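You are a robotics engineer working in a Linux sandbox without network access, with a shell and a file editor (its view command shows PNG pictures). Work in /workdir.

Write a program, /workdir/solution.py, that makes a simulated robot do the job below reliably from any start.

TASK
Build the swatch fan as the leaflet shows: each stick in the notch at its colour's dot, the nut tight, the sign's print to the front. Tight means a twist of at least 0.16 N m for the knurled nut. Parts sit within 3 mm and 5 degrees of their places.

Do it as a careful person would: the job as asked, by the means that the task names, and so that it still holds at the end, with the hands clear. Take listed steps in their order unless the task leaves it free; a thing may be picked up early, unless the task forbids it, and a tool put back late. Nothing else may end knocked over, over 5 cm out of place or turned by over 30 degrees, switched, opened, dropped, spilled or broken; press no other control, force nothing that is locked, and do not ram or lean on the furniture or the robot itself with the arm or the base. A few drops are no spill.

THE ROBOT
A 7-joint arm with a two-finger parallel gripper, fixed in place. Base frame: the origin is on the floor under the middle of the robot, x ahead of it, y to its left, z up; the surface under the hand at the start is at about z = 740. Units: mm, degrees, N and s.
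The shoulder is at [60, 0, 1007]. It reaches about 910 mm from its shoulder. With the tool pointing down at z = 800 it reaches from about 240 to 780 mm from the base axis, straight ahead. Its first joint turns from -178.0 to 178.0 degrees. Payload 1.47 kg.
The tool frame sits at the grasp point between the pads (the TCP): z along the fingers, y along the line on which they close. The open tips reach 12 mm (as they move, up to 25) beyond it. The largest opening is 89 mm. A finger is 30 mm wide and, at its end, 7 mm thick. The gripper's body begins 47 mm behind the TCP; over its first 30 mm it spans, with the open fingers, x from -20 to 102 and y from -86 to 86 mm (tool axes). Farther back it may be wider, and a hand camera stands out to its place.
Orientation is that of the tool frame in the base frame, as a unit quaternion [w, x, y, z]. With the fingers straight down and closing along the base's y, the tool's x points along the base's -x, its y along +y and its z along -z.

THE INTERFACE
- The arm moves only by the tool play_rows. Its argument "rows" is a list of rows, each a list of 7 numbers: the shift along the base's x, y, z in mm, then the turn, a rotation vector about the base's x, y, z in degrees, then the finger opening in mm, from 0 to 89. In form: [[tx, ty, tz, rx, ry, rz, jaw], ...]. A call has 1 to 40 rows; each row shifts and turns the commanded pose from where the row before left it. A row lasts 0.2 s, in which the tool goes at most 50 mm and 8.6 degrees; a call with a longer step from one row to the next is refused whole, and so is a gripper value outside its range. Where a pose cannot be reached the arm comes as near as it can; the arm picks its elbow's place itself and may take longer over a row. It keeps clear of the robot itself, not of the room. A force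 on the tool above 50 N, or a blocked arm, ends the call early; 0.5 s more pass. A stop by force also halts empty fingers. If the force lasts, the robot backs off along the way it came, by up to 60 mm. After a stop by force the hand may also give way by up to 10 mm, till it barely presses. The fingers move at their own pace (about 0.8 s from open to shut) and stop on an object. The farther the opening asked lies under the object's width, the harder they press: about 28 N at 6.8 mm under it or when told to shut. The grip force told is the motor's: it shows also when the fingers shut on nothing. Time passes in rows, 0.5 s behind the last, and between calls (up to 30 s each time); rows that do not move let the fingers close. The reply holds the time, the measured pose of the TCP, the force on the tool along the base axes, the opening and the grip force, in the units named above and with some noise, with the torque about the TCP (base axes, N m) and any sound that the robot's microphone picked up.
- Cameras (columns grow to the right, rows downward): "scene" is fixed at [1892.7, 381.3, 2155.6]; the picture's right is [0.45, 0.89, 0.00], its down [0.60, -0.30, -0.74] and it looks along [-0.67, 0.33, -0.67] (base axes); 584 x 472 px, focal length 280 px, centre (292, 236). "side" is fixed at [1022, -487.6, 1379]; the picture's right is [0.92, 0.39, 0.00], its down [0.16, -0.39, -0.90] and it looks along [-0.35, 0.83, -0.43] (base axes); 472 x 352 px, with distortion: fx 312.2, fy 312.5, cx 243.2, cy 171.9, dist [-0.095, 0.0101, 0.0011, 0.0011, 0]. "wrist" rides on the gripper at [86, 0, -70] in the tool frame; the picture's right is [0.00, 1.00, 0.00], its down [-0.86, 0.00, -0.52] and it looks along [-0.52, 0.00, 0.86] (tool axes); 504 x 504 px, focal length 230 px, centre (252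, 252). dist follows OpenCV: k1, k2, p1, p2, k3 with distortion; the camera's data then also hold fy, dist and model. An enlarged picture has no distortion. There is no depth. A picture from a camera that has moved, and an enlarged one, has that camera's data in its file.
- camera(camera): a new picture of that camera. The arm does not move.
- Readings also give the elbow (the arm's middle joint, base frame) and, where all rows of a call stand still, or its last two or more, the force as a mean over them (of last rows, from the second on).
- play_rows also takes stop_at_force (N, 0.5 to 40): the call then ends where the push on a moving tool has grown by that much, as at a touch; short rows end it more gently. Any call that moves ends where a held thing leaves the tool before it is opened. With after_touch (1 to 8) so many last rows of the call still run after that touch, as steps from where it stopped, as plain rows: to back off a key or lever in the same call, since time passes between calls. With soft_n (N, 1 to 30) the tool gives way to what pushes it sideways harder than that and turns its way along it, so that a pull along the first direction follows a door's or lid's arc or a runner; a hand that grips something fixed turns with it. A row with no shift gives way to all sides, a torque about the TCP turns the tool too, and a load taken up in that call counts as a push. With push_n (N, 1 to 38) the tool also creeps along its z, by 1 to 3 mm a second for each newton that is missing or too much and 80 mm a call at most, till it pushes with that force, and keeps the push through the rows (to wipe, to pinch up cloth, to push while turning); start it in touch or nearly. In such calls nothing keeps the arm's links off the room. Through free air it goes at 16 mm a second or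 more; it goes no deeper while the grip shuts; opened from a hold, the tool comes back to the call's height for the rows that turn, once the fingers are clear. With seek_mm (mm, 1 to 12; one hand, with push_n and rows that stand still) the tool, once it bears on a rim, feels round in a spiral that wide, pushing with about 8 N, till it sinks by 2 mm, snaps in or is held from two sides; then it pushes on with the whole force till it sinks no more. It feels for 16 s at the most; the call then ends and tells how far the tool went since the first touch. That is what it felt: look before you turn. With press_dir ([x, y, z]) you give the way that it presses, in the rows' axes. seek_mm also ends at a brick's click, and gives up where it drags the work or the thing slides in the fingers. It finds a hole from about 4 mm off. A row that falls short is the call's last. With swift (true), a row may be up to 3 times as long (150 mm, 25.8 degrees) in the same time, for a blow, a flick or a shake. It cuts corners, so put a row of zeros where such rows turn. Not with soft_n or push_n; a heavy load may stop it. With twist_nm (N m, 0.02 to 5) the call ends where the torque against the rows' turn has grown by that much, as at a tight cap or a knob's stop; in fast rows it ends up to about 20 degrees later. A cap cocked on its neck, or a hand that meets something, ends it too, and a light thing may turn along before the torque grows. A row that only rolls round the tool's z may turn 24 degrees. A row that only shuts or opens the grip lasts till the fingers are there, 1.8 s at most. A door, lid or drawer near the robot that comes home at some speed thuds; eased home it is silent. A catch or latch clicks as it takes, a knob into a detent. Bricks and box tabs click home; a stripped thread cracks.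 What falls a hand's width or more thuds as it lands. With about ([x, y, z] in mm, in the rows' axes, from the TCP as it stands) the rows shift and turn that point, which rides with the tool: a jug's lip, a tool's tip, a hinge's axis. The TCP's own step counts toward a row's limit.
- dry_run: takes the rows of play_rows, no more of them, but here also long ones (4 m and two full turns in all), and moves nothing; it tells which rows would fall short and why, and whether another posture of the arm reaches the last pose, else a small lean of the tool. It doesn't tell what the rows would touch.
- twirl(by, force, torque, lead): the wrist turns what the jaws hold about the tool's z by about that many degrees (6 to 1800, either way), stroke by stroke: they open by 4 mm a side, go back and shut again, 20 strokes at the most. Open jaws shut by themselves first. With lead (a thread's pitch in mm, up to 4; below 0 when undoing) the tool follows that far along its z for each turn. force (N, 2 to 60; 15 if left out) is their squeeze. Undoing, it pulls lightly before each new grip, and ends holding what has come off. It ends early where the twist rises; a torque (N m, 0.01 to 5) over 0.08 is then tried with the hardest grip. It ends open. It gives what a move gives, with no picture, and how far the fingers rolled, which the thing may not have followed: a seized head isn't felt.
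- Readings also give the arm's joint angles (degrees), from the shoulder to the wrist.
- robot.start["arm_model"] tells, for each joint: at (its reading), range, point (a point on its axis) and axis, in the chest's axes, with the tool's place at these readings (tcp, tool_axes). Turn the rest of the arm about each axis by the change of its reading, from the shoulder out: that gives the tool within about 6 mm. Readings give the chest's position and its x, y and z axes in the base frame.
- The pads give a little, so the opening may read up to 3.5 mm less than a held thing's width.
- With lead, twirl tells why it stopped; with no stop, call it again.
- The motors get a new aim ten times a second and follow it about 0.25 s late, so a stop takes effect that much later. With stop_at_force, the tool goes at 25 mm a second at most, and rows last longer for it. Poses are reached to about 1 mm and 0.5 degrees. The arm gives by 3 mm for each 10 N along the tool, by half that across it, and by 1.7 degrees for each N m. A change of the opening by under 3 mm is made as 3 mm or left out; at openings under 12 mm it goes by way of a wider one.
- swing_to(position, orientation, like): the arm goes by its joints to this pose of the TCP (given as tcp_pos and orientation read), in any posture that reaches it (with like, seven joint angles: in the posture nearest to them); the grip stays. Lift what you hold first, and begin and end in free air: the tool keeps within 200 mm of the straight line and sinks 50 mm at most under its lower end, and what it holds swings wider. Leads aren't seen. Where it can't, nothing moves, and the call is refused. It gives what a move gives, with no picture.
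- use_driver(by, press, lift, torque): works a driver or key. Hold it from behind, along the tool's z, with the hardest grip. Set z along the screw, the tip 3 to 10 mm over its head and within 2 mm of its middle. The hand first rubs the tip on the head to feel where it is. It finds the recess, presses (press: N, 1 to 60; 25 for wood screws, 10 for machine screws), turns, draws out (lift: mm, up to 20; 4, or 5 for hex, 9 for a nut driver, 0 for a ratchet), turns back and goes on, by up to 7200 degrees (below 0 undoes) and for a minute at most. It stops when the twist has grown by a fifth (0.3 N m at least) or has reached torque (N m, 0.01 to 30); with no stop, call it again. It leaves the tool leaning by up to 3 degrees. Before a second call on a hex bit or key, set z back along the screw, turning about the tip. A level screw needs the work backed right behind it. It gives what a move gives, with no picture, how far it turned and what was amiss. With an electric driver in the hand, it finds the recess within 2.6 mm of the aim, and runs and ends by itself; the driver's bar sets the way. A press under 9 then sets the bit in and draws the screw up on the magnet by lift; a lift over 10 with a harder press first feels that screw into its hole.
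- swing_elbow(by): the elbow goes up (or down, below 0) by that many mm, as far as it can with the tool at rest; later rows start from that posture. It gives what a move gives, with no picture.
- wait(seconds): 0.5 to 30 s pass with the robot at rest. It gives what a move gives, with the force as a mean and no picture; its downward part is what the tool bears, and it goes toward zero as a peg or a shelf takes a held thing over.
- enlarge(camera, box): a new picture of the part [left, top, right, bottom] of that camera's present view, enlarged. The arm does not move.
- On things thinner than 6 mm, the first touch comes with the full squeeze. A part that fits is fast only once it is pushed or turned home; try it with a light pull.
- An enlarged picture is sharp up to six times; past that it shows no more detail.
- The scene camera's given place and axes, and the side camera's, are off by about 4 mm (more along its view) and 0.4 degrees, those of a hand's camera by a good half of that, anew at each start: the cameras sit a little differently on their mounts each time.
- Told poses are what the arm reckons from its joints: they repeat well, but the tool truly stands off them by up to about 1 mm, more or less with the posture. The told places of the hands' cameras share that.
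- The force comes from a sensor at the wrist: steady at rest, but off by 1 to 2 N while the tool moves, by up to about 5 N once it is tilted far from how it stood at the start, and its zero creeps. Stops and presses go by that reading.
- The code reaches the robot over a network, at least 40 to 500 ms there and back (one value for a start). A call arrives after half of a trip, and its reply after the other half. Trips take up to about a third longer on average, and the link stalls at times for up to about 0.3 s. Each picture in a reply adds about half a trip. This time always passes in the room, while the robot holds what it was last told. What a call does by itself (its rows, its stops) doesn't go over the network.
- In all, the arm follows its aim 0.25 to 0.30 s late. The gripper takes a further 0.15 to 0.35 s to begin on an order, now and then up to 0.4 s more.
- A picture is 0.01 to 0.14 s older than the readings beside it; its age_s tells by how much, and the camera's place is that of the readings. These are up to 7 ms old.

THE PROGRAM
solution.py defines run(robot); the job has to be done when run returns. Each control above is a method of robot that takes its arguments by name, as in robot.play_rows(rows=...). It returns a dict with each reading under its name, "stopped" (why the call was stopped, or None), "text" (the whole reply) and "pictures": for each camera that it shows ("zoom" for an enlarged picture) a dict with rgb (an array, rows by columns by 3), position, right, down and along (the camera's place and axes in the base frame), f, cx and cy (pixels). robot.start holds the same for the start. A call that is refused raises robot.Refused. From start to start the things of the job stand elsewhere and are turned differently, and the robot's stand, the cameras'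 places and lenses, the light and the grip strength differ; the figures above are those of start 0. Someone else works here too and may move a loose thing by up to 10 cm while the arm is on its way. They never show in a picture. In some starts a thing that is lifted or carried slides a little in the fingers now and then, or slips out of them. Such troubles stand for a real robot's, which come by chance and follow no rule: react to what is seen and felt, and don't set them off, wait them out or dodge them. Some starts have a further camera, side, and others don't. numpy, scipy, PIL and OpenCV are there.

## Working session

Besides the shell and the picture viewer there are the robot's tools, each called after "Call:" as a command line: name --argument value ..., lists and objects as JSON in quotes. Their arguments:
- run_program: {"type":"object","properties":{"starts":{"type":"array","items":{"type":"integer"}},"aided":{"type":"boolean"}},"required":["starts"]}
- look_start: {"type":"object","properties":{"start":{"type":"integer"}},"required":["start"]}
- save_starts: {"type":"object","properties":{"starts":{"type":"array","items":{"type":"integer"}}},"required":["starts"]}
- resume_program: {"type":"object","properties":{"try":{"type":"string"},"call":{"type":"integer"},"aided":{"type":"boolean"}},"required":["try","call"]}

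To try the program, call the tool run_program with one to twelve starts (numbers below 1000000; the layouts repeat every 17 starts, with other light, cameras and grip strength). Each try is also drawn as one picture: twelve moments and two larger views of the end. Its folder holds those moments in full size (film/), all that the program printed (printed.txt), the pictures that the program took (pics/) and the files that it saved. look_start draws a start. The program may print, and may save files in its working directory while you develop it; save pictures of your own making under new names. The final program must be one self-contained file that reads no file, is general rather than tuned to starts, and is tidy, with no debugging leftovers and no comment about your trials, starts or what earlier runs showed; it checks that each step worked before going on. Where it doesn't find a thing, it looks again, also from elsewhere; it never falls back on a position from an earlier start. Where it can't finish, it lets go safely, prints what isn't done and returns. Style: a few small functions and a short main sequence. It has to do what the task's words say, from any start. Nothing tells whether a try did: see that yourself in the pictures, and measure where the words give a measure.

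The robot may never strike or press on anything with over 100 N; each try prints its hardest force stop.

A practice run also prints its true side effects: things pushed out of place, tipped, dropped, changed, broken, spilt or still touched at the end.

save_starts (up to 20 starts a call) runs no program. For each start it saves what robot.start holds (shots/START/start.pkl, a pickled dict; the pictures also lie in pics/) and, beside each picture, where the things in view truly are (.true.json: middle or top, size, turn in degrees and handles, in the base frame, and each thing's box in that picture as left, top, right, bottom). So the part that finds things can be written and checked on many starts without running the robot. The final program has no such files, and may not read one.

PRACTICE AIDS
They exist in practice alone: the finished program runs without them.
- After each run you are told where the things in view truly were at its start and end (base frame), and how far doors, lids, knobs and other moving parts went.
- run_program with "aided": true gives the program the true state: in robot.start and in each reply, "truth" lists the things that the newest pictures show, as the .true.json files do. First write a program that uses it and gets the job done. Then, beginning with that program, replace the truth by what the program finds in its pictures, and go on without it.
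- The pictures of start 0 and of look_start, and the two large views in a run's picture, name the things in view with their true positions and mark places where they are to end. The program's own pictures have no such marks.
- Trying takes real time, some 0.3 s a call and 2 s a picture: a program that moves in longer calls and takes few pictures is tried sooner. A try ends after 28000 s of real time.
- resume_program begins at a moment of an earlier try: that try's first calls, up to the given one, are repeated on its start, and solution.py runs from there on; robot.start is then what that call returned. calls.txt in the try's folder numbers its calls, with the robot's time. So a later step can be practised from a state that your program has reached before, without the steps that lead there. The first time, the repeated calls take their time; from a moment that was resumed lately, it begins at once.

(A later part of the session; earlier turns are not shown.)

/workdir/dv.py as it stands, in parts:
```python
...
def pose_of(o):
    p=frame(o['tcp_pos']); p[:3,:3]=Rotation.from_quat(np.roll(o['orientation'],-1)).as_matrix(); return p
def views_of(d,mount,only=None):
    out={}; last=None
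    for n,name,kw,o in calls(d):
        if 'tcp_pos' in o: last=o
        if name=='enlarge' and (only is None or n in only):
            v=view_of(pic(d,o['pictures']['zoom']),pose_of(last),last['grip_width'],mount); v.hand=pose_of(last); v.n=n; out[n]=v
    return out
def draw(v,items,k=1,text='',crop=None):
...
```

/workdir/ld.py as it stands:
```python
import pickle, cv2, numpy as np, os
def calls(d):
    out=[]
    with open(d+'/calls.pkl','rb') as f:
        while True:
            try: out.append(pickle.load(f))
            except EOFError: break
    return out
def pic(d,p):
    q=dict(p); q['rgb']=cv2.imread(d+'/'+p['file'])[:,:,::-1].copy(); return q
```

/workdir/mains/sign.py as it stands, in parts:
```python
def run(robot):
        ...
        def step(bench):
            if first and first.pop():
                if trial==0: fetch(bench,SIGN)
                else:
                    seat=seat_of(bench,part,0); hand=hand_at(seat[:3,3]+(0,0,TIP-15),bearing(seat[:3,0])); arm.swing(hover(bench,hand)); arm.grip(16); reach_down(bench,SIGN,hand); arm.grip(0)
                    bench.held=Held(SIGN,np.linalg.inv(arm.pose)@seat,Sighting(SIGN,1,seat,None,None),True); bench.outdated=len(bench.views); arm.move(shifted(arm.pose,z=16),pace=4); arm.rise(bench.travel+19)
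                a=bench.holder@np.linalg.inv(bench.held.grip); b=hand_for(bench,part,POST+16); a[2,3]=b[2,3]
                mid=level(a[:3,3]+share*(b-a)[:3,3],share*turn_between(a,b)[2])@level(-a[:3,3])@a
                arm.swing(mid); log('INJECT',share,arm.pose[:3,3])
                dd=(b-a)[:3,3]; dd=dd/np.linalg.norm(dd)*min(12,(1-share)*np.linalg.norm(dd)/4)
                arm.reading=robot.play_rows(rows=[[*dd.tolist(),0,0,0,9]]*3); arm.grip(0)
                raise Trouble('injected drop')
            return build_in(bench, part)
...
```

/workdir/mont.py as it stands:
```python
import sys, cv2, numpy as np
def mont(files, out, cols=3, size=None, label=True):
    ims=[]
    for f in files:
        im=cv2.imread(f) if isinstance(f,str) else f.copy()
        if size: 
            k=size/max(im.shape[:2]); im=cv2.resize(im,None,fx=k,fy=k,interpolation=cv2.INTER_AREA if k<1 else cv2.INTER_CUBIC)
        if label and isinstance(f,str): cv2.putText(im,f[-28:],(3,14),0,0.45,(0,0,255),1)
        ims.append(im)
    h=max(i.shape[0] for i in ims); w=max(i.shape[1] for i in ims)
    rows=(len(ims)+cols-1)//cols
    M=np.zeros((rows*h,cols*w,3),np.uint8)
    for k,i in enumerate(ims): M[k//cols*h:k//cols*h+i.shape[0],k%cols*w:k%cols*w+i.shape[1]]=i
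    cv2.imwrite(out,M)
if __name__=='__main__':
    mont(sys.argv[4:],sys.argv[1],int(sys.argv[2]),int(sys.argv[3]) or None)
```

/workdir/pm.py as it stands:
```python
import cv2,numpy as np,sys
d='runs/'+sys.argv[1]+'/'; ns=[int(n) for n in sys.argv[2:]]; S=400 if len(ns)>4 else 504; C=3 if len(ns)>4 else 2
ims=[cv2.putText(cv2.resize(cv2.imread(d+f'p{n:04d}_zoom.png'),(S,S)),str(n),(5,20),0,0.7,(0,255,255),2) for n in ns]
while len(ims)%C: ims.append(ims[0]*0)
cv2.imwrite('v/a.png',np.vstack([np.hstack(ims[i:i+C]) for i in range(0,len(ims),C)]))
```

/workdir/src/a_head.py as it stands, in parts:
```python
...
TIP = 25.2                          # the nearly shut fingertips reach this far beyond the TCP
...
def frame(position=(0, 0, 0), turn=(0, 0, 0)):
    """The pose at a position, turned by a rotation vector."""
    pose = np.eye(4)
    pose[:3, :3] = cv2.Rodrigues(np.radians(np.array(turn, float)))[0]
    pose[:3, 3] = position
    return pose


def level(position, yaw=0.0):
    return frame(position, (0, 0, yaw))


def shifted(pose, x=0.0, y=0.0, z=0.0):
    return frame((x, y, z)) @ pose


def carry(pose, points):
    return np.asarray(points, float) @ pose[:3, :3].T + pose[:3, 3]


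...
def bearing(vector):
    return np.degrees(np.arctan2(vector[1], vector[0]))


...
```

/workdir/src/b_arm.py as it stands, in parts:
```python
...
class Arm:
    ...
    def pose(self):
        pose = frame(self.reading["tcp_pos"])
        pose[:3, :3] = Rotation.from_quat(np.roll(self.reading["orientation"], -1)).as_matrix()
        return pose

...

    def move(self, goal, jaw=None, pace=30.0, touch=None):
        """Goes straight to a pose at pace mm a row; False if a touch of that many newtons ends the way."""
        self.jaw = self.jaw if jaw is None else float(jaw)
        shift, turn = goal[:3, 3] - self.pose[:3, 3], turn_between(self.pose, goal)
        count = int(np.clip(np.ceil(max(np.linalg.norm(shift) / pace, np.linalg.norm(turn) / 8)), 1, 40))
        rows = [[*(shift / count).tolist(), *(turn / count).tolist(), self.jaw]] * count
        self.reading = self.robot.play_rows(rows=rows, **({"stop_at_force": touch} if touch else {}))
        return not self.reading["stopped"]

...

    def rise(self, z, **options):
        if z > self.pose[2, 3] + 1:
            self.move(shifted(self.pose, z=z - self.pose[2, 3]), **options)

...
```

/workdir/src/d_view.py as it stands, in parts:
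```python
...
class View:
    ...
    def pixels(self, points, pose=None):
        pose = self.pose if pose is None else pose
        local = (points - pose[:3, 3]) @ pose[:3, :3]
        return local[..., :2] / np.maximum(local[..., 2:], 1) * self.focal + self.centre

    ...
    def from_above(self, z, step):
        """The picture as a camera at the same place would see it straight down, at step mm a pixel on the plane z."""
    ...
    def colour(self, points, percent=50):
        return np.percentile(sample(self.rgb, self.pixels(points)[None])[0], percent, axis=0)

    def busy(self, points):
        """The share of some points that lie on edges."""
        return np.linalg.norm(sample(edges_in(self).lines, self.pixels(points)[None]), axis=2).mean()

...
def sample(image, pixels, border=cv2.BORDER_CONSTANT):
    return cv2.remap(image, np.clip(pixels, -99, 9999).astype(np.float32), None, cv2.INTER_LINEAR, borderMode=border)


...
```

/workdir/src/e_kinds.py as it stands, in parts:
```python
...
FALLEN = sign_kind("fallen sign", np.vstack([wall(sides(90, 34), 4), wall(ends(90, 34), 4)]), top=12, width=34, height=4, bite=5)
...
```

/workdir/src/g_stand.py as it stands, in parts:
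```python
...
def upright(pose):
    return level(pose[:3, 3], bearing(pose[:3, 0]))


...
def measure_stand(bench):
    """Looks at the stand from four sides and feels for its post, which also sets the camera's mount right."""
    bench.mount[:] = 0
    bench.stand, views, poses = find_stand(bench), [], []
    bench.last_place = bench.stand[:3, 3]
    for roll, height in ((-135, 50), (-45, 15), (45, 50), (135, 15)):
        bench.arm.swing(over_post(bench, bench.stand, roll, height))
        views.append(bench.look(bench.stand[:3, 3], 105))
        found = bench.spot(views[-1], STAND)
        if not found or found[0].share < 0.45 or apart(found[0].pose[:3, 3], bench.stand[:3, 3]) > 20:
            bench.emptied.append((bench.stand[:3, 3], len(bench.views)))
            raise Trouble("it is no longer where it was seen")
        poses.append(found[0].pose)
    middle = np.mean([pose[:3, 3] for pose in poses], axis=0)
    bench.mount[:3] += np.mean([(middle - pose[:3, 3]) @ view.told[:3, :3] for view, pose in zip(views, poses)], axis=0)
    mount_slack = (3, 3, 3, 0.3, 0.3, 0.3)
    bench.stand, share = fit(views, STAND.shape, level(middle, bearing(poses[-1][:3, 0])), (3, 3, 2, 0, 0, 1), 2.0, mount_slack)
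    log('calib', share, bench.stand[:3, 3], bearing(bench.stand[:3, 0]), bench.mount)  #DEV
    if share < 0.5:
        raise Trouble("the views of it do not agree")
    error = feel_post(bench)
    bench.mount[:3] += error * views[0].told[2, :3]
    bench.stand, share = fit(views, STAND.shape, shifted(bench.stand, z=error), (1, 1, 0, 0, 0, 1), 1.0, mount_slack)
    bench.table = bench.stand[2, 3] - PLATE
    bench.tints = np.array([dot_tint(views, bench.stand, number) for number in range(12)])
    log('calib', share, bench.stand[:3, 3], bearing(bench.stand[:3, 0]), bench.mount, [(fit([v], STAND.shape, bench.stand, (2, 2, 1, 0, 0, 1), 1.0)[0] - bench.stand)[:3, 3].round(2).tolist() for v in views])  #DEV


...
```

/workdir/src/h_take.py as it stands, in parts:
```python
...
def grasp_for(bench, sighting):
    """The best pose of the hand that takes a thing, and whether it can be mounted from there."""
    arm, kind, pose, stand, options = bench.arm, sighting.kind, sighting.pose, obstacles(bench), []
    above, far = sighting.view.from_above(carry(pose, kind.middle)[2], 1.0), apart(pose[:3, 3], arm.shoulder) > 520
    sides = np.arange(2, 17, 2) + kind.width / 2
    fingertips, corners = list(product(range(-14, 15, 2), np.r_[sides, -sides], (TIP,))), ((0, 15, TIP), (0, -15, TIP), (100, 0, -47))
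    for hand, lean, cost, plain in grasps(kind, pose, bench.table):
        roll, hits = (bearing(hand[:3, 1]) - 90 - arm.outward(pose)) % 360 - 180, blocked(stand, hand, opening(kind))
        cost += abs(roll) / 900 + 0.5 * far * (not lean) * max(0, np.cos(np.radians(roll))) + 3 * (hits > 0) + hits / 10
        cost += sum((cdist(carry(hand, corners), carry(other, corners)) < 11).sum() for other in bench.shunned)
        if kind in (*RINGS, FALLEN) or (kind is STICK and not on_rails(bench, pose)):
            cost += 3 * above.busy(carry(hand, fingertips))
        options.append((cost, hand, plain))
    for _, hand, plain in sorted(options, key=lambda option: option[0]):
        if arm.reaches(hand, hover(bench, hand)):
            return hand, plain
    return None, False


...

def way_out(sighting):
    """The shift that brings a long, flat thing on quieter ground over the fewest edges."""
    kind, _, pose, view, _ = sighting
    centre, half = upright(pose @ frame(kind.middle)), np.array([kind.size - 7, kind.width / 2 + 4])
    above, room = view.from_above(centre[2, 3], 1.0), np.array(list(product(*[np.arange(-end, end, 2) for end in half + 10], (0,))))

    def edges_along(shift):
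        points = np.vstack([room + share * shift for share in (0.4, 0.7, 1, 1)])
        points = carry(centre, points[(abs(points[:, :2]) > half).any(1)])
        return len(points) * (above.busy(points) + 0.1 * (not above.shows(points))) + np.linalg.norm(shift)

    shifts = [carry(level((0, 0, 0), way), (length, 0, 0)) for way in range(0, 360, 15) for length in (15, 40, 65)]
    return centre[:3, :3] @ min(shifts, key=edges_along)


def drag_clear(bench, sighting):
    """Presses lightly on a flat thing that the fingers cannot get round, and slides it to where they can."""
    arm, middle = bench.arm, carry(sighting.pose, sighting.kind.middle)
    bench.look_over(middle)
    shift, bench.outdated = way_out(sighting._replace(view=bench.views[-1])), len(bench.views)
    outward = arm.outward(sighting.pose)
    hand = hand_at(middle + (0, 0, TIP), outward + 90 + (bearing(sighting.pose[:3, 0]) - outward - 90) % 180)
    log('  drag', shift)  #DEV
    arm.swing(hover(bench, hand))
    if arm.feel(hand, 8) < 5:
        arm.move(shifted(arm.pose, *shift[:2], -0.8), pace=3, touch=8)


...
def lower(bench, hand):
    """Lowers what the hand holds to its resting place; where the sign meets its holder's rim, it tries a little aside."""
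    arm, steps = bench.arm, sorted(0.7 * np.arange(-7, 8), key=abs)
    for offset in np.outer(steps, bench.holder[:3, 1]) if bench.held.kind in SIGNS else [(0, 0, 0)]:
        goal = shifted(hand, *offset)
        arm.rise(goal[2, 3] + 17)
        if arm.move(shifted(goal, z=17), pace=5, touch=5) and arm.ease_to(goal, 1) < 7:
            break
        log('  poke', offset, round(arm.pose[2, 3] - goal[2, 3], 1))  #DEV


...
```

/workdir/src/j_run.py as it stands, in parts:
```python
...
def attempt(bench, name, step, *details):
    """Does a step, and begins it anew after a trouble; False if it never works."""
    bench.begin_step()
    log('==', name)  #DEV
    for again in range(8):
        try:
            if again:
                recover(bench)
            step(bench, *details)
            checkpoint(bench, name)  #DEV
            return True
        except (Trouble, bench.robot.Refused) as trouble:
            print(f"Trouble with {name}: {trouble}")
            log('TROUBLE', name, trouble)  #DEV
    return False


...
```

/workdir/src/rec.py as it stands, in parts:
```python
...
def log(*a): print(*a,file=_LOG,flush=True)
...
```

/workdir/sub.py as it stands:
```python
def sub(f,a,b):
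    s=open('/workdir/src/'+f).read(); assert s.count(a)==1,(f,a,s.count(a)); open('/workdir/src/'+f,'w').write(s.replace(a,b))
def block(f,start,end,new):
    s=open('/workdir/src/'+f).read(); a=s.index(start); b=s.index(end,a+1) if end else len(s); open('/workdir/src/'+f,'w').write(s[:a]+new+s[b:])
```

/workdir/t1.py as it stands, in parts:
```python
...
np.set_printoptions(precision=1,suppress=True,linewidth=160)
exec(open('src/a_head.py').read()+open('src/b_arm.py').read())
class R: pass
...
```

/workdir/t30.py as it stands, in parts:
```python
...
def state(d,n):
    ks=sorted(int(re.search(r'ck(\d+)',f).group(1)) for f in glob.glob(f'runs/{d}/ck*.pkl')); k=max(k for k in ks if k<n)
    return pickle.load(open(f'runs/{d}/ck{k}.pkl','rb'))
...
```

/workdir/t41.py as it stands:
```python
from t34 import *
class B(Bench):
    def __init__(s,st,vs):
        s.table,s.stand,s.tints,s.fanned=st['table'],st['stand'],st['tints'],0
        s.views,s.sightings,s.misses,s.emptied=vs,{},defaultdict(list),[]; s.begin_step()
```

View /workdir/v/a.png

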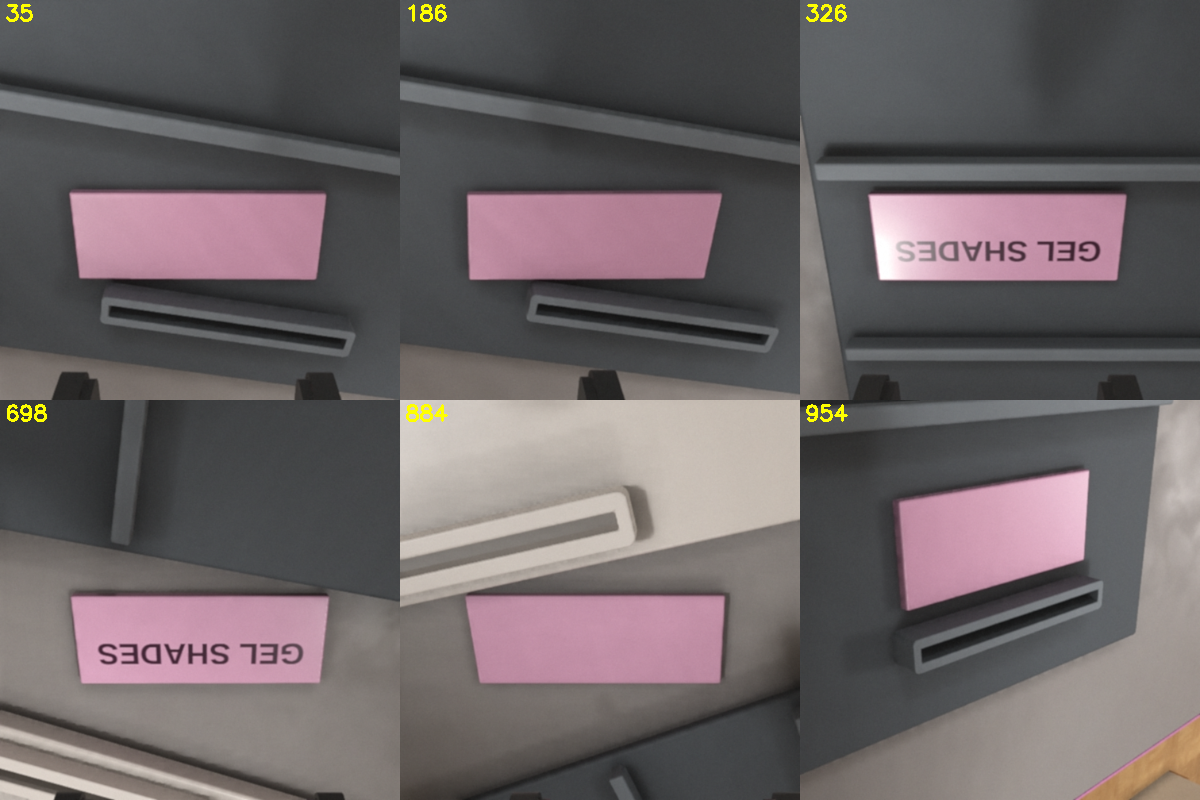

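```bash
cd /workdir && python3 - <<'EOF'
from sub import *
sub('b_arm.py','def move(self, goal, jaw=None, pace=30.0, touch=None):','def move(self, goal, pace=30.0, touch=None, **options):')
sub('b_arm.py','''        self.jaw = self.jaw if jaw is None else float(jaw)
''','')
sub('b_arm.py','''rows=rows, **({"stop_at_force"''','''rows=rows, **options, **({"stop_at_force"''')
sub('b_arm.py','''    def rise(self, z, **options):''','''    def rise(self, z):''')
sub('b_arm.py','''self.pose[2, 3]), **options)''','''self.pose[2, 3]))''')
sub('h_take.py','arm.move(shifted(arm.pose, *shift[:2], -0.8), pace=3, touch=8)','arm.move(shifted(arm.pose, *shift), pace=3, touch=14, push_n=5)')
sub('h_take.py','else [(0, 0, 0)]:','else np.zeros((2, 3)):')
sub('j_run.py','range(8)','range(12)')
EOF
grep -n "jaw=\|rise(.*=" src/*.py | cut -c1-120; python3 mksign.py 023_start68 "(0.01,0.1,0.3,0.6,0.85)"
```

```text
src/rec.py:47:    b.arm.reading=now; b.arm.jaw=state['jaw']
1435 solution.py
resume at 446
```

Call:
resume_program --try "023_start68" --call 446

```text
start 68: the program ran to its end; ended at 6149 s after 2327 calls; force stops 0; side effects: none; picture: runs/028_start68/film.png
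truly, at the start (base frame, mm): swatch fan stand middle [490.0, 317.0, 787.0], turned -49.0 degrees; spacer collar middle [146.0, 510.0, 754.0], turned -177.0 degrees; white swatch stick middle [663.0, 169.0, 760.0], turned -38.0 degrees; beige swatch stick middle [271.0, 579.0, 760.0], turned -45.0 degrees; yellow swatch stick middle [769.0, 86.0, 760.0], turned -38.0 degrees; orange swatch stick middle [335.0, 516.0, 760.0], turned -45.0 degrees; red swatch stick middle [734.0, 114.0, 760.0], turned -38.0 degrees; pink swatch stick middle [207.0, 642.0, 760.0], turned -45.0 degrees; purple swatch stick middle [367.0, 484.0, 760.0], turned -45.0 degrees; blue swatch stick middle [805.0, 59.0, 760.0], turned -38.0 degrees; teal swatch stick middle [239.0, 611.0, 760.0], turned -45.0 degrees; green swatch stick middle [627.0, 197.0, 760.0], turned -38.0 degrees; brown swatch stick middle [303.0, 547.0, 760.0], turned -45.0 degrees; black swatch stick middle [698.0, 142.0, 760.0], turned -38.0 degrees; cover disc middle [210.0, 485.0, 759.0], turned -45.0 degrees; steel washer middle [267.0, 429.0, 761.0], turned -45.0 degrees
truly, at the end (base frame, mm): swatch fan stand middle [490.0, 317.0, 787.0], turned -49.0 degrees; spacer collar middle [479.0, 308.0, 760.0], turned -59.0 degrees; white swatch stick middle [446.0, 362.0, 769.0], turned 31.0 degrees; beige swatch stick middle [462.0, 369.0, 773.0], turned 16.0 degrees; yellow swatch stick middle [477.0, 371.0, 777.0], turned 2.0 degrees; orange swatch stick middle [493.0, 369.0, 781.0], turned -13.0 degrees; red swatch stick middle [509.0, 363.0, 785.0], turned -27.0 degrees; pink swatch stick middle [521.0, 355.0, 790.0], turned -42.0 degrees; purple swatch stick middle [532.0, 343.0, 794.0], turned -56.0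 degrees; blue swatch stick middle [539.0, 328.0, 798.0], turned -71.0 degrees; teal swatch stick middle [542.0, 312.0, 802.0], turned -85.0 degrees; green swatch stick middle [542.0, 296.0, 806.0], turned -100.0 degrees; brown swatch stick middle [536.0, 281.0, 810.0], turned -115.0 degrees; black swatch stick middle [528.0, 268.0, 814.0], turned -129.0 degrees; cover disc middle [479.0, 308.0, 816.0], turned -149.0 degrees; steel washer middle [479.0, 307.0, 819.0], turned -150.0 degrees
Trouble with the sign: injected drop
Trouble with the sign: something is in the fingers' way
Trouble with the sign: something is in the fingers' way
Trouble with the sign: it does not come to lie handily
0 True
Trouble with the sign: injected drop
Trouble with the sign: it slipped from the fingers
1 True
Trouble with the sign: injected drop
Trouble with the sign: the held thing left the tool; the commanded pose is now the measured one
Trouble with the sign: the held thing left the tool; the commanded pose is now the measured one
Trouble with the sign: something is in the fingers' way
Trouble with the sign: something is in the fingers' way
Trouble with the sign: something is in the fingers' way
Trouble with the sign: something is in the fingers' way
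Trouble with the sign: something is in the fingers' way
Trouble with the sign: something is in the fingers' way
Trouble with the sign: the held thing left the tool; the commanded pose is now the measured one
2 True
Trouble with the sign: injected drop
Trouble with the sign: something is in the fingers' way
Trouble with the sign: something is in the fingers' way
Trouble with the sign: something is in the fingers' way
Trouble with the sign: something is in the fingers' way
Trouble with the sign: something is in the fingers' way
Trouble with the sign: it does not come to lie handily
Trouble with the sign: it slipped from the fingers
Trouble with the sign: the held thing left the tool; the commanded pose is now the measured one
Trouble with the sign: it is out of reach
Trouble with the sign: it slipped from the fingers
Trouble with the sign: the held thing left the tool; the commanded pose is now the measured one
3 False
```

```bash
cd /workdir && cat > sl.py <<'EOF'
import sys,re
n=0;out=[];pokes=0
for l in open(f'runs/{sys.argv[1]}/log.txt'):
    l=l.rstrip()
    if l.startswith('#'):
        n=int(re.match(r'#(\d+)',l).group(1))
        if 'left the tool' in l: out.append(f'LOST@{n}')
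        continue
    if l.startswith('  poke'): pokes+=1; continue
    if pokes: out.append(f'pokes{pokes}'); pokes=0
    m=re.match(r'sight (.*?) \S+ \[.*?\] \[(?:\(([\d.]+), array\(\[(.*?)\]\), ([-\d.]+), (\d+))?',l)
    if m: out.append(f"{n}:{m.group(1).replace('sign on its ','').replace(' sign','')} {m.group(2)}"+(f" {[round(x) for x in eval(m.group(3))]} y{float(m.group(4)):.0f} t{m.group(5)}".replace(', ',',') if m.group(2) else ''))
    elif l.startswith('TROUBLE'): out.append('T:'+l[-14:])
    elif l.startswith('  drag'): out.append(re.sub(r'\.\d*| +(?= )','',l.strip()))
    elif l.startswith('INJECT'): out.append('\n'+l[:22])
print(' | '.join(out))
EOF
python3 sl.py 028_start68
```

```text
14:sign 0.9 [681,17,781] y142 t1 | 
INJECT 0.01 [678.   19 | T: injected drop | 38:fallen 0.98 [688,65,751] y150 t1 | T:e fingers' way | 56:fallen 0.93 [689,65,751] y150 t1 | drag [-62 17 0 ] | T:e fingers' way | 82:fallen 0.95 [628,82,751] y150 t1 | 106:fallen 0.84 [682,17,764] y142 t1 | LOST@121 | pokes1 | 145:end 0.31 [678,71,834] y143 t9 | 154:fallen 1.0 [635,80,751] y146 t1 | 177:fallen 0.92 [681,17,763] y142 t0 | 214:end 0.8 [680,17,837] y143 t0 | 240:end 0.79 [681,18,837] y142 t0 | T:to lie handily | 278:sign 0.93 [690,30,781] y142 t0 | 
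INJECT 0.1 [656.6  41. | T: injected drop | 340:fallen 0.92 [651,74,750] y158 t2 | LOST@347 | T:om the fingers | 360:fallen 1.0 [652,75,751] y159 t1 | 383:fallen 0.91 [681,17,763] y142 t0 | 417:end 0.53 [685,23,837] y142 t2 | 428:sign 0.32 [677,15,768] y142 t5 | 442:end 0.74 [685,23,837] y142 t5 | 468:end 0.75 [680,15,837] y142 t1 | 500:sign 0.95 [690,29,781] y142 t1 | 
INJECT 0.3 [606.7  92. | T: injected drop | 567:fallen 0.97 [605,135,757] y12 t8 | LOST@577 | T:e measured one | 591:fallen 0.99 [629,72,750] y60 t1 | LOST@598 | T:e measured one | 612:fallen 0.94 [713,39,751] y143 t1 | T:e fingers' way | 630:fallen 1.0 [713,39,751] y143 t1 | drag [ 9 -11 0 ] | T:e fingers' way | 658:fallen 0.94 [723,27,751] y143 t0 | T:e fingers' way | 678:fallen 0.94 [722,27,751] y143 t1 | drag [-12 8 0 ] | T:e fingers' way | 704:fallen 0.99 [711,36,751] y144 t0 | T:e fingers' way | 723:fallen 0.88 [711,36,751] y144 t4 | drag [12 -8 0 ] | T:e fingers' way | 751:fallen 0.99 [724,28,751] y144 t1 | 776:fallen 0.87 [681,17,763] y142 t1 | LOST@786 | T:e measured one | 799:fallen 1.0 [781,105,759] y66 t9 | 823:fallen 0.87 [683,16,764] y142 t0 | pokes2 | 865:end 0.73 [675,9,837] y142 t6 | pokes2 | 897:end 0.73 [680,17,837] y142 t0 | 930:sign 0.98 [690,31,781] y142 t0 | 
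INJECT 0.6 [532.6 167. | T: injected drop | 993:fallen 0.91 [525,142,743] y58 t1 | T:e fingers' way | 1013:fallen 0.87 [525,142,743] y58 t1 | drag [ -1 -39 0 ] | T:e fingers' way | 1040:fallen 0.85 [523,112,743] y56 t1 | T:e fingers' way | 1060:fallen 0.86 [523,111,743] y56 t2 | drag [ -2 -39 0 ] | T:e fingers' way | 1087:fallen 0.86 [517,84,743] y60 t1 | T:e fingers' way | 1107:fallen 0.9 [517,84,743] y60 t1 | 1131:fallen 0.87 [681,17,764] y143 t1 | pokes15 | 1209:end 0.34 [654,-28,843] y144 t5 | 1218:fallen 0.84 [641,-32,747] y53 t8 | 1242:fallen None | 1255:fallen 0.9 [681,18,763] y142 t0 | pokes15 | 1331:end 0.33 [646,-38,837] y61 t0 | 1340:fallen 0.93 [640,-35,747] y62 t6 | 1364:fallen 0.88 [681,17,763] y142 t1 | pokes15 | T:to lie handily | 1438:end 0.37 [647,-38,838] y52 t5 | 1447:fallen 0.93 [641,-33,747] y53 t6 | 1470:fallen 0.88 [681,18,763] y142 t1 | pokes15 | 1543:fallen 0.95 [641,-33,747] y54 t7 | 1566:fallen None | 1581:fallen 0.9 [681,17,764] y142 t1 | pokes15 | 1655:fallen 0.95 [639,-35,748] y60 t6 | 1679:fallen 0.87 [682,17,764] y142 t1 | T:om the fingers | LOST@1686 | T:e measured one | 1701:fallen 0.87 [582,91,751] y148 t0 | 1724:fallen 0.94 [681,18,763] y142 t0 | pokes15 | 1796:fallen 0.89 [640,-35,747] y61 t7 | 1819:fallen 0.89 [681,17,763] y143 t0 | pokes15 | 1890:fallen 0.94 [642,-33,748] y53 t6 | 1914:fallen 0.39 [671,54,766] y57 t3 | 1927:end 0.31 [708,7,830] y142 t6 | 1938:sign 0.53 [672,5,763] y142 t1 | 1949:end 0.34 [687,20,836] y142 t8 | 1993:sign 0.46 [690,29,763] y142 t2 | T:s out of reach | 2018:fallen 0.89 [681,17,763] y142 t1 | pokes15 | 2090:fallen 0.8 [636,-31,748] y48 t7 | LOST@2096 | T:om the fingers | 2110:fallen 0.92 [623,-24,747] y51 t7 | 2134:fallen 0.93 [682,17,763] y143 t0 | pokes15 | 2208:fallen 0.88 [640,-35,747] y59 t6 | 2232:fallen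 0.93 [682,17,763] y143 t1 | pokes15 | 2303:fallen 0.98 [641,-35,748] y59 t6 | LOST@2310 | T:e measured one
```

```bash
cd /workdir && sed -n '/^#1131 /,/^#1150 /p' runs/028_start68/log.txt | sed -E "s/stop_at_force/saf/; s/play_rows //; s/the force on the tool changed.*/touch/; s/'rows': //; s/ [0-9.]+s\/[0-9]+//" | cut -c1-175; sed -n '/^#1131 /,/^#1200 /p' runs/028_start68/log.txt | grep poke | awk '{printf "%s ",$NF}'; echo;  sed -n '/^#383 /,/^#399 /p' runs/028_start68/log.txt | sed -E "s/stop_at_force/saf/; s/play_rows //; s/the force on the tool changed.*/touch/; s/'rows': //; s/ [0-9.]+s\/[0-9]+//" | cut -c1-175
```

```text
#1131 enlarge {'box': [183, 129, 317, 263]}
sight fallen sign None [680.61  16.98 760.75] [(0.87, array([681.45,  17.04, 763.69]), 142.9, 1)]
#1132 swing_to {} [582.9, 91.5, 874.5] [63, 14, -46, 130, -65, 29, 113] F [0.4, -0.5, 0.5] w 41.1 0.1 
#1133 {(24, [65.6, -49.6, -82.4, 0.1, -0.1, 0.2], 41.0), 'saf': 5} [647.5, 40.8, 792.9] [49, 38, -45, 118, -67, 9, 119] F [0.3, -0.4, 0.6] w 41.1 0.1 
#1134 {(13, [11.8, -7.0, -14.3, -0.2, -0.1, -0.3], 41.0), 'saf': 3} [659.6, 35.4, 778.2] [47, 41, -44, 115, -65, 8, 119] F [0.2, -0.5, 0.7] w 41.1 0.1 
#1135 {(2, [0.0, 0.0, 0.0, 0.0, 0.0, 0.0], 26.0)} [659.5, 35.4, 778.2] [47, 41, -44, 115, -65, 8, 119] F [0.2, -0.5, 0.7] w 33.9 27.2 
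#1136 {(4, [0.0, 0.0, 16.0, 0.0, 0.0, 0.0], 26.0)} [658.9, 35.2, 794.4] [47, 38, -44, 116, -64, 10, 116] F [0.5, -0.5, 0.3] w 33.9 27.7 
#1137 {(6, [-95.5, 73.2, 120.4, 0.0, 0.0, 0.0], 26.0)} [563.2, 107.9, 915.1] [65, 4, -43, 131, -64, 39, 110] F [0.4, -0.8, 0.6] w 33.9 27.2 
#1138 swing_to {} [576.8, 95.1, 917.1] [49, 2, -33, 132, -64, 29, 108] F [0.2, -0.2, 0.1] w 33.9 27.3 
#1139 swing_to {} [589.5, 83.3, 919.4] [29, 2, -19, 133, -59, 17, 107] F [0.6, -0.2, 0.1] w 33.9 27.3 
#1140 swing_to {} [617.1, 56.2, 924.2] [4, 4, 2, 135, 7, 5, 100] F [0.2, 0.3, -0.6] w 33.9 27.5 
#1141 swing_to {} [630.7, 43.2, 927.0] [-21, 7, 27, 129, 34, 10, 100] F [0.4, 0.0, -0.3] w 33.9 27.3 
#1142 swing_to {} [644.4, 30.3, 930.1] [-40, 12, 42, 124, 39, 18, 99] F [0.0, 0.3, -0.7] w 33.9 27.4 
#1143 swing_to {} [657.5, 17.5, 932.3] [-50, 18, 49, 118, 38, 25, 96] F [0.5, 0.5, -0.7] w 33.9 27.6 
#1144 swing_to {} [671.4, 4.4, 935.2] [-61, 30, 59, 112, 25, 31, 96] F [0.6, 0.4, -1.4] w 33.9 27.3 
#1145 {(20, [-0.7, -0.6, -97.8, 0.1, -0.0, 0.0], 26.0), 'saf': 5} [670.9, 3.5, 836.0] [-55, 42, 53, 114, 25, 20, 88] F [0.8, 0.3, -1.2] w 33.9 26.9 
#1146 {(10, [-0.2, 0.3, -15.6, 0.1, -0.1, 0.1], 26.0), 'saf': 3} [671.2, 3.3, 833.9] [-55, 42, 53, 114, 25, 20, 88] F [0.5, 0.5, 0.1] w 33.9 27.6 stopped in row 4: touch
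  poke [-0. -0.  0.] 13.5
#1147 {(1, [0.0, 0.0, 3.5, 0.0, 0.0, 0.0], 26.0)} [670.8, 3.6, 837.6] [-55, 42, 53, 114, 25, 20, 88] F [0.5, 0.2, -0.7] w 33.9 27.6 
#1148 {(1, [0.4, 0.8, -0.2, 0.0, -0.0, 0.1], 26.0), 'saf': 5} [671.0, 4.3, 837.3] [-55, 42, 53, 114, 25, 20, 88] F [0.6, 0.3, -1.1] w 33.9 27.7 
#1149 {(11, [0.2, 0.1, -16.9, 0.0, -0.0, 0.1], 26.0), 'saf': 3} [671.2, 4.2, 834.2] [-55, 42, 53, 114, 25, 20, 88] F [0.6, 0.4, 0.1] w 33.9 27.0 stopped in row 5: touch
  poke [ 0.43  0.55 -0.  ] 13.8
#1150 {(1, [0.0, 0.0, 3.2, 0.0, 0.0, 0.0], 26.0)} [671.1, 4.3, 837.1] [-55, 42, 53, 114, 25, 20, 88] F [0.6, 0.4, -1.2] w 33.9 27.3 
13.5 13.8 13.7 13.2 13.6 13.5 13.5 13.7 13.5 13.5 13.6 13.4 13.5 13.5 13.4 
#383 enlarge {'box': [183, 131, 316, 264]}
sight fallen sign None [680.61  16.98 760.75] [(0.91, array([681.09,  16.62, 763.19]), 142.0, 0)]
#384 swing_to {} [582.7, 93.5, 875.1] [65, 15, -48, 130, -64, 29, 113] F [0.7, -0.8, 0.9] w 40.5 0.1 
#385 {(24, [65.9, -51.5, -83.5, 0.0, 0.1, 0.1], 41.0), 'saf': 5} [647.9, 42.5, 790.9] [50, 38, -45, 118, -63, 10, 116] F [0.4, -0.9, 0.9] w 40.5 0.1 
#386 {(12, [11.3, -8.8, -12.8, -0.0, -0.4, -0.1], 41.0), 'saf': 3} [658.7, 33.9, 777.8] [49, 42, -46, 116, -63, 8, 118] F [0.2, -0.6, 1.0] w 40.5 0.0 
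#387 {(2, [0.0, 0.0, 0.0, 0.0, 0.0, 0.0], 26.0)} [658.8, 34.2, 778.2] [49, 42, -46, 116, -63, 8, 118] F [0.0, -0.6, 1.1] w 33.9 27.1 
#388 {(4, [0.0, 0.0, 16.0, 0.0, 0.0, 0.0], 26.0)} [658.4, 34.7, 793.5] [48, 39, -45, 117, -62, 9, 116] F [0.1, -0.8, 1.0] w 33.9 27.7 
#389 {(6, [-96.7, 74.9, 121.3, 0.0, 0.0, 0.0], 26.0)} [561.2, 108.9, 915.1] [69, 4, -46, 131, -64, 39, 111] F [0.5, -1.1, 0.7] w 33.9 26.5 
#390 swing_to {} [574.9, 94.8, 917.6] [48, 2, -32, 133, -65, 29, 108] F [0.3, -0.7, 0.1] w 33.9 27.5 
#391 swing_to {} [588.7, 82.1, 920.4] [44, 2, -34, 133, -57, 18, 104] F [0.2, -0.5, 0.3] w 33.9 27.9 
#392 swing_to {} [615.6, 55.4, 924.4] [6, 4, 0, 135, 5, 4, 98] F [0.2, -0.1, 0.0] w 33.9 27.3 
#393 swing_to {} [629.6, 42.5, 927.5] [-9, 6, 14, 129, 36, 11, 96] F [0.5, -0.1, 0.2] w 33.9 27.7 
#394 swing_to {} [642.6, 30.3, 930.2] [-26, 10, 28, 124, 46, 20, 92] F [0.4, -0.1, -0.3] w 33.9 27.4 
#395 swing_to {} [656.6, 16.4, 932.4] [-40, 16, 38, 118, 45, 28, 90] F [0.5, -0.2, -0.5] w 33.9 27.7 
#396 swing_to {} [670.5, 3.4, 934.8] [-49, 23, 45, 111, 40, 35, 86] F [0.5, 0.2, -0.8] w 33.9 27.7 
#397 {(20, [-0.3, 0.1, -97.7, -0.0, 0.2, 0.1], 26.0), 'saf': 5} [670.2, 3.1, 836.9] [-46, 35, 43, 113, 42, 24, 77] F [0.5, 0.1, -0.6] w 33.9 27.2 
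#398 {(11, [0.0, 0.4, -16.8, -0.1, 0.1, 0.0], 26.0), 'saf': 3} [670.7, 3.6, 821.4] [-45, 38, 42, 112, 42, 23, 76] F [2.2, 0.8, 1.1] w 33.9 27.6 
#399 {(2, [0.0, 0.0, 0.0, 0.0, 0.0, 0.0], 46.0)} [670.0, 3.3, 820.4] [-45, 38, 42, 112, 42, 23, 76] F [0.4, 0.0, -0.6] w 45.9 0.1 
```

```bash
cd /workdir && grep -B1 "poke \[-0. -0.  0.\]" runs/028_start68/log.txt | grep -v "^--" | sed -E "s/.*stop_at_force.: .\}//; s/stopped.*//" | paste - - | cut -c1-150; python3 - <<'EOF'
from dv import *
cs={c[0]:c for c in calls('runs/028_start68')}
H=level((680.61,16.98,780.75),142.3)
for n in [398]+list(range(1146,1192,3)):
    o=cs[n][3]; p=np.linalg.inv(H)@pose_of(o); tip=carry(p,(55*.707,0,TIP+55*.707))
    print(n,tip.round(1),'yaw',round(bearing(p[:3,1]),1),end=' | ')
EOF
grep -m1 "^sight sign" runs/028_start68/log.txt; python3 pm.py 028_start68 383 1131 417 1209
```

```text
 [670.2, 4.1, 876.1] [-60, 39, 58, 114, 19, 23, 95] F [0.3, 0.2, -0.8] w 23.1 0.0 	  poke [-0. -0.  0.] 55.4
 [669.6, 3.2, 831.7] [-45, 36, 42, 113, 42, 24, 76] F [0.2, 0.3, -0.2] w 33.9 27.5 	  poke [-0. -0.  0.] 12.5
 [681.0, 16.8, 839.2] [1, 36, 0, 86, 0, 56, 39] F [0.0, 0.2, 0.8] w 3.9 25.1 	  poke [-0. -0.  0.] 12.7
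 [671.2, 3.3, 833.9] [-55, 42, 53, 114, 25, 20, 88] F [0.5, 0.5, 0.1] w 33.9 27.6 	  poke [-0. -0.  0.] 13.5
 [670.9, 3.5, 833.0] [-46, 36, 42, 112, 41, 24, 78] F [0.8, 0.5, -0.6] w 33.9 27.7 	  poke [-0. -0.  0.] 13.4
 [671.0, 4.5, 836.2] [-59, 46, 57, 114, 12, 19, 98] F [0.4, 0.6, -0.3] w 33.9 27.2 	  poke [-0. -0.  0.] 16.2
 [670.5, 3.0, 832.2] [-57, 44, 54, 114, 19, 19, 92] F [0.4, 0.5, 0.1] w 33.9 27.5 	  poke [-0. -0.  0.] 13.1
 [670.4, 2.9, 833.0] [-55, 43, 53, 114, 24, 20, 88] F [0.5, 0.6, -0.2] w 33.9 27.9 	  poke [-0. -0.  0.] 13.1
 [670.4, 3.6, 832.8] [-52, 40, 49, 114, 32, 21, 83] F [0.4, 0.4, -0.3] w 33.9 27.1 	  poke [-0. -0.  0.] 13.2
 [670.1, 4.1, 832.5] [-46, 36, 43, 113, 42, 24, 76] F [0.9, 0.2, -0.7] w 33.9 27.5 	  poke [-0. -0.  0.] 13.2
 [671.1, 4.6, 832.7] [-50, 39, 48, 113, 34, 22, 82] F [0.2, 0.0, -0.3] w 33.9 27.1 	  poke [-0. -0.  0.] 13.2
 [670.9, 3.6, 832.1] [-59, 46, 57, 115, 13, 18, 96] F [0.1, -0.3, -0.1] w 33.9 27.1 	  poke [-0. -0.  0.] 13.4
 [670.2, 3.0, 832.0] [-50, 38, 47, 113, 36, 21, 81] F [0.2, -0.1, -0.2] w 33.9 27.4 	  poke [-0. -0.  0.] 12.6
398 [ -0.2  -0.6 -32.3] yaw 0.0 | 1146 [ -0.5  -1.  -19.7] yaw 0.6 | 1149 [  0.   -1.8 -19.4] yaw 0.6 | 1152 [ -0.1  -1.  -19.5] yaw 1.1 | 1155 [  0.4  -2.5 -19.9] yaw 0.6 | 1158 [ -0.4  -0.4 -19.5] yaw 0.7 | 1161 [  0.3  -3.3 -19.8] yaw 0.5 | 1164 [  0.2   0.6 -19.6] yaw 0.6 | 1167 [ -0.1  -4.4 -19.6] yaw 1.2 | 1170 [ -0.7   2.2 -19.8] yaw 0.5 | 1173 [  0.9  -5.1 -19.6] yaw 0.6 | 1176 [ -0.7   1.9 -19.7] yaw 0.5 | 1179 [  0.1  -5.8 -19.7] yaw 1.0 | 1182 [  0.    2.2 -19.6] yaw 0.8 | 1185 [ -0.3  -5.7 -19.7] yaw 0.5 | 1188 [  0.1   3.6 -19.8] yaw 0.6 | 1191 [ 0.3  4.2 21.7] yaw 0.4 | sight sign None [680.93  18.   763.44] [(0.9, array([680.72,  17.31, 780.75]), 142.2, 1)]
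```

View /workdir/v/a.png

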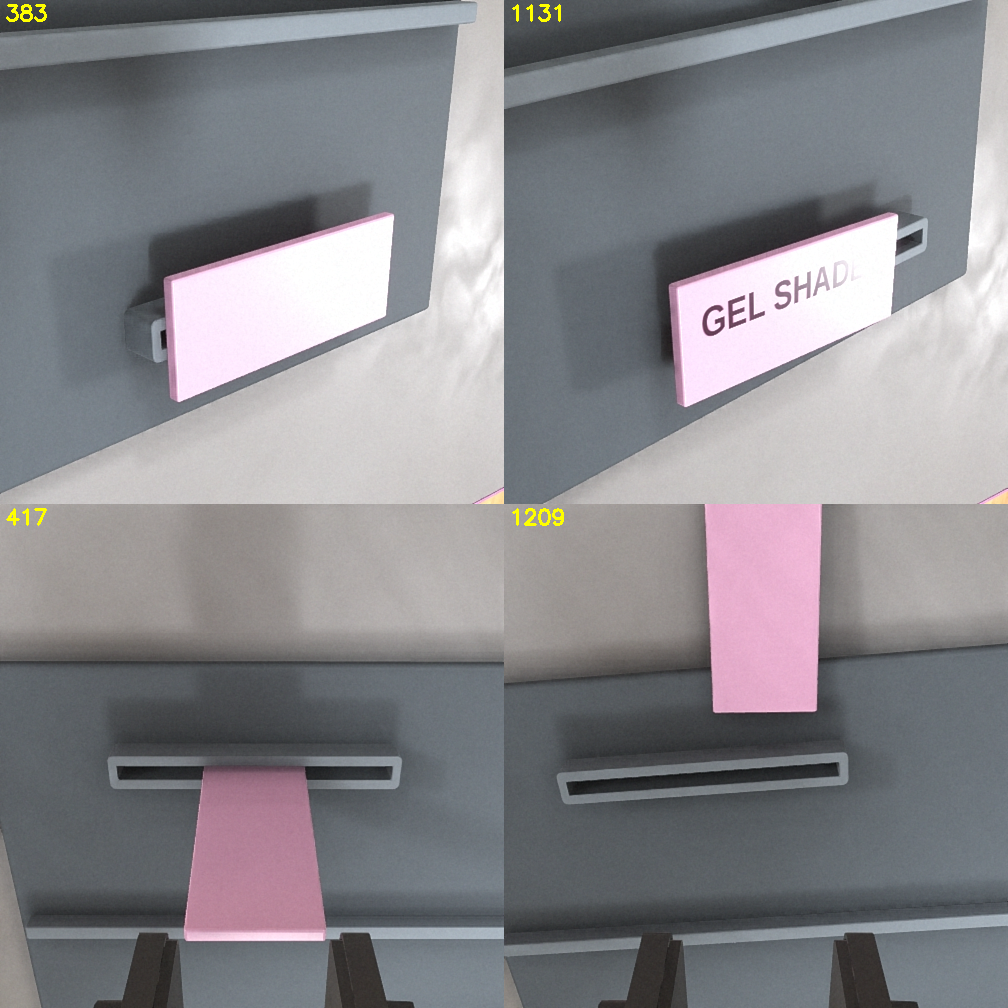

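```bash
cd /workdir && grep -A4 "drag \[ *-[12]\.[0-9]* -39" runs/028_start68/log.txt | grep push_n | sed -E "s/.*push_n.: .\}//" | cut -c1-200; python3 pm.py 028_start68 $(grep -B1 "drag \[ *-[12]\.[0-9]* -39" runs/028_start68/log.txt | grep -o "^#[0-9]*" | tr -d '#') 1107 $(grep -B1 "drag \[ *9" runs/028_start68/log.txt | grep -o "^#[0-9]*" | tr -d '#')
```

```text
#1025 3409.0s/3008 play_rows {'rows': (14, [-1.5, -40.0, 0.0, 0.0, 0.0, 0.0], 0.0), 'push_n': 5, 'stop_at_force': 14} [523.3, 102.4, 768.1] [14, 20, -1, 127, 1, 31, -46] F [-0.4, 2.9, 4.9] w 0.0 22.2 
#1072 3530.1s/3145 play_rows {'rows': (14, [-2.9, -39.9, 0.0, 0.0, 0.0, 0.0], 0.0), 'push_n': 5, 'stop_at_force': 14} [519.8, 73.3, 768.1] [9, 18, 0, 129, 0, 31, -46] F [-1.3, 2.6, 6.3] w 0.0 21.6 
```

View /workdir/v/a.png

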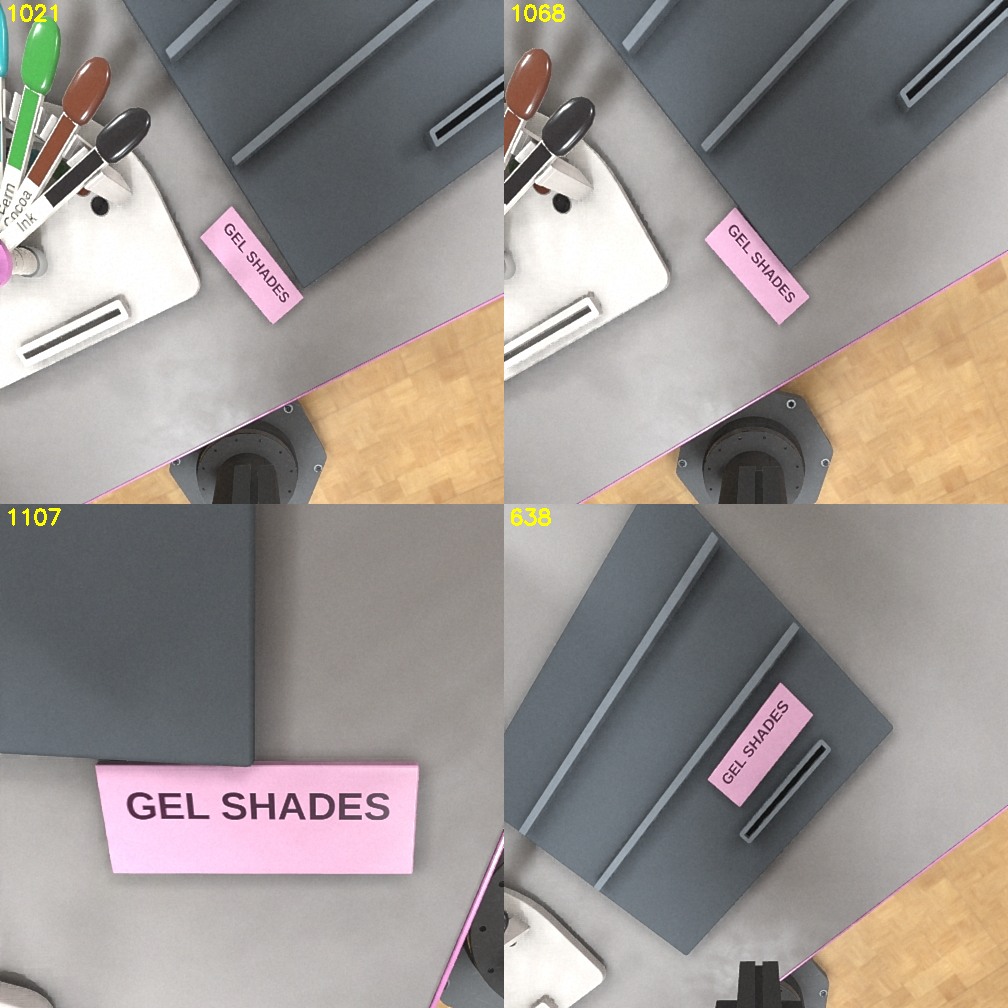

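```bash
cd /workdir && python3 - <<'EOF'
from sub import *
block('h_take.py','def way_out','def drag_clear','''def way_out(view, kind, pose):
    """The shift over even ground that brings a long, flat thing to where the fingers have room beside it."""
    centre, length, width = upright(pose @ frame(kind.middle)), kind.size - 8, kind.width / 2 + 3
    above = view.from_above(centre[2, 3], 1.0)

    def patch(x, y, shift=0):
        points = np.array(list(product(np.arange(-x, x + 1, 2), np.arange(-y, y + 1, 2), (0,)))) + shift
        return carry(centre, points[(abs(points[:, :2]) > (length, width)).any(1)])

    def uneven(points):
        shades = sample(above.rgb, above.pixels(points)[None])[0].sum(1)
        return len(points) * above.busy(points) + (abs(np.log((shades + 1) / ground)) > 0.3).sum()

    ground = above.colour(patch(length + 14, width + 8)).sum() + 1
    shifts = [carry(level((0, 0, 0), way), (far, 0, 0)) for way in range(0, 360, 15) for far in (15, 40, 65)]
    return centre[:3, :3] @ min(shifts, key=lambda shift: np.linalg.norm(shift) + 6 * uneven(patch(18, width + 14, shift))
                                + sum(uneven(patch(length, width, share * shift)) for share in (0.3, 0.6, 1)))


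''')
sub('h_take.py','way_out(sighting._replace(view=bench.views[-1]))','way_out(bench.views[-1], sighting.kind, sighting.pose)')
sub('h_take.py','cost += 3 * above.busy','cost += (8 if kind is FALLEN else 3) * above.busy')
sub('h_take.py','touch=14, push_n=5','touch=9, push_n=3')
EOF
cat > t52.py <<'EOF'
from t41 import *
import re
ims=[]
for d,src in (('027_start75','023_start75'),('028_start68','023_start68')):
    st=state(src,440); n=0
    for l in open(f'runs/{d}/log.txt'):
        if l.startswith('#'): n=int(re.match(r'#(\d+)',l).group(1))
        m=re.match(r'sight fallen.*?array\(\[(.*?)\]\), ([-\d.]+)',l)
        if m: pose=level(eval(m.group(1)),float(m.group(2)))
        if l.startswith('  drag'):
            v=views_of('runs/'+d,st['mount'],[n])[n]; s=way_out(v,FALLEN,pose)
            im=draw(v,[(FALLEN.shape,shifted(pose,*s))],1,''); c=v.pixels(pose[:3,3]).astype(int).clip(150,354)
            ims.append(im[c[1]-150:c[1]+150,c[0]-150:c[0]+150])
while len(ims)%4: ims.append(ims[0]*0)
cv2.imwrite('v/a.png',np.vstack([np.hstack(ims[i:i+4]) for i in range(0,len(ims),4)]))
EOF
python3 t52.py
```

```text
(no output)
```

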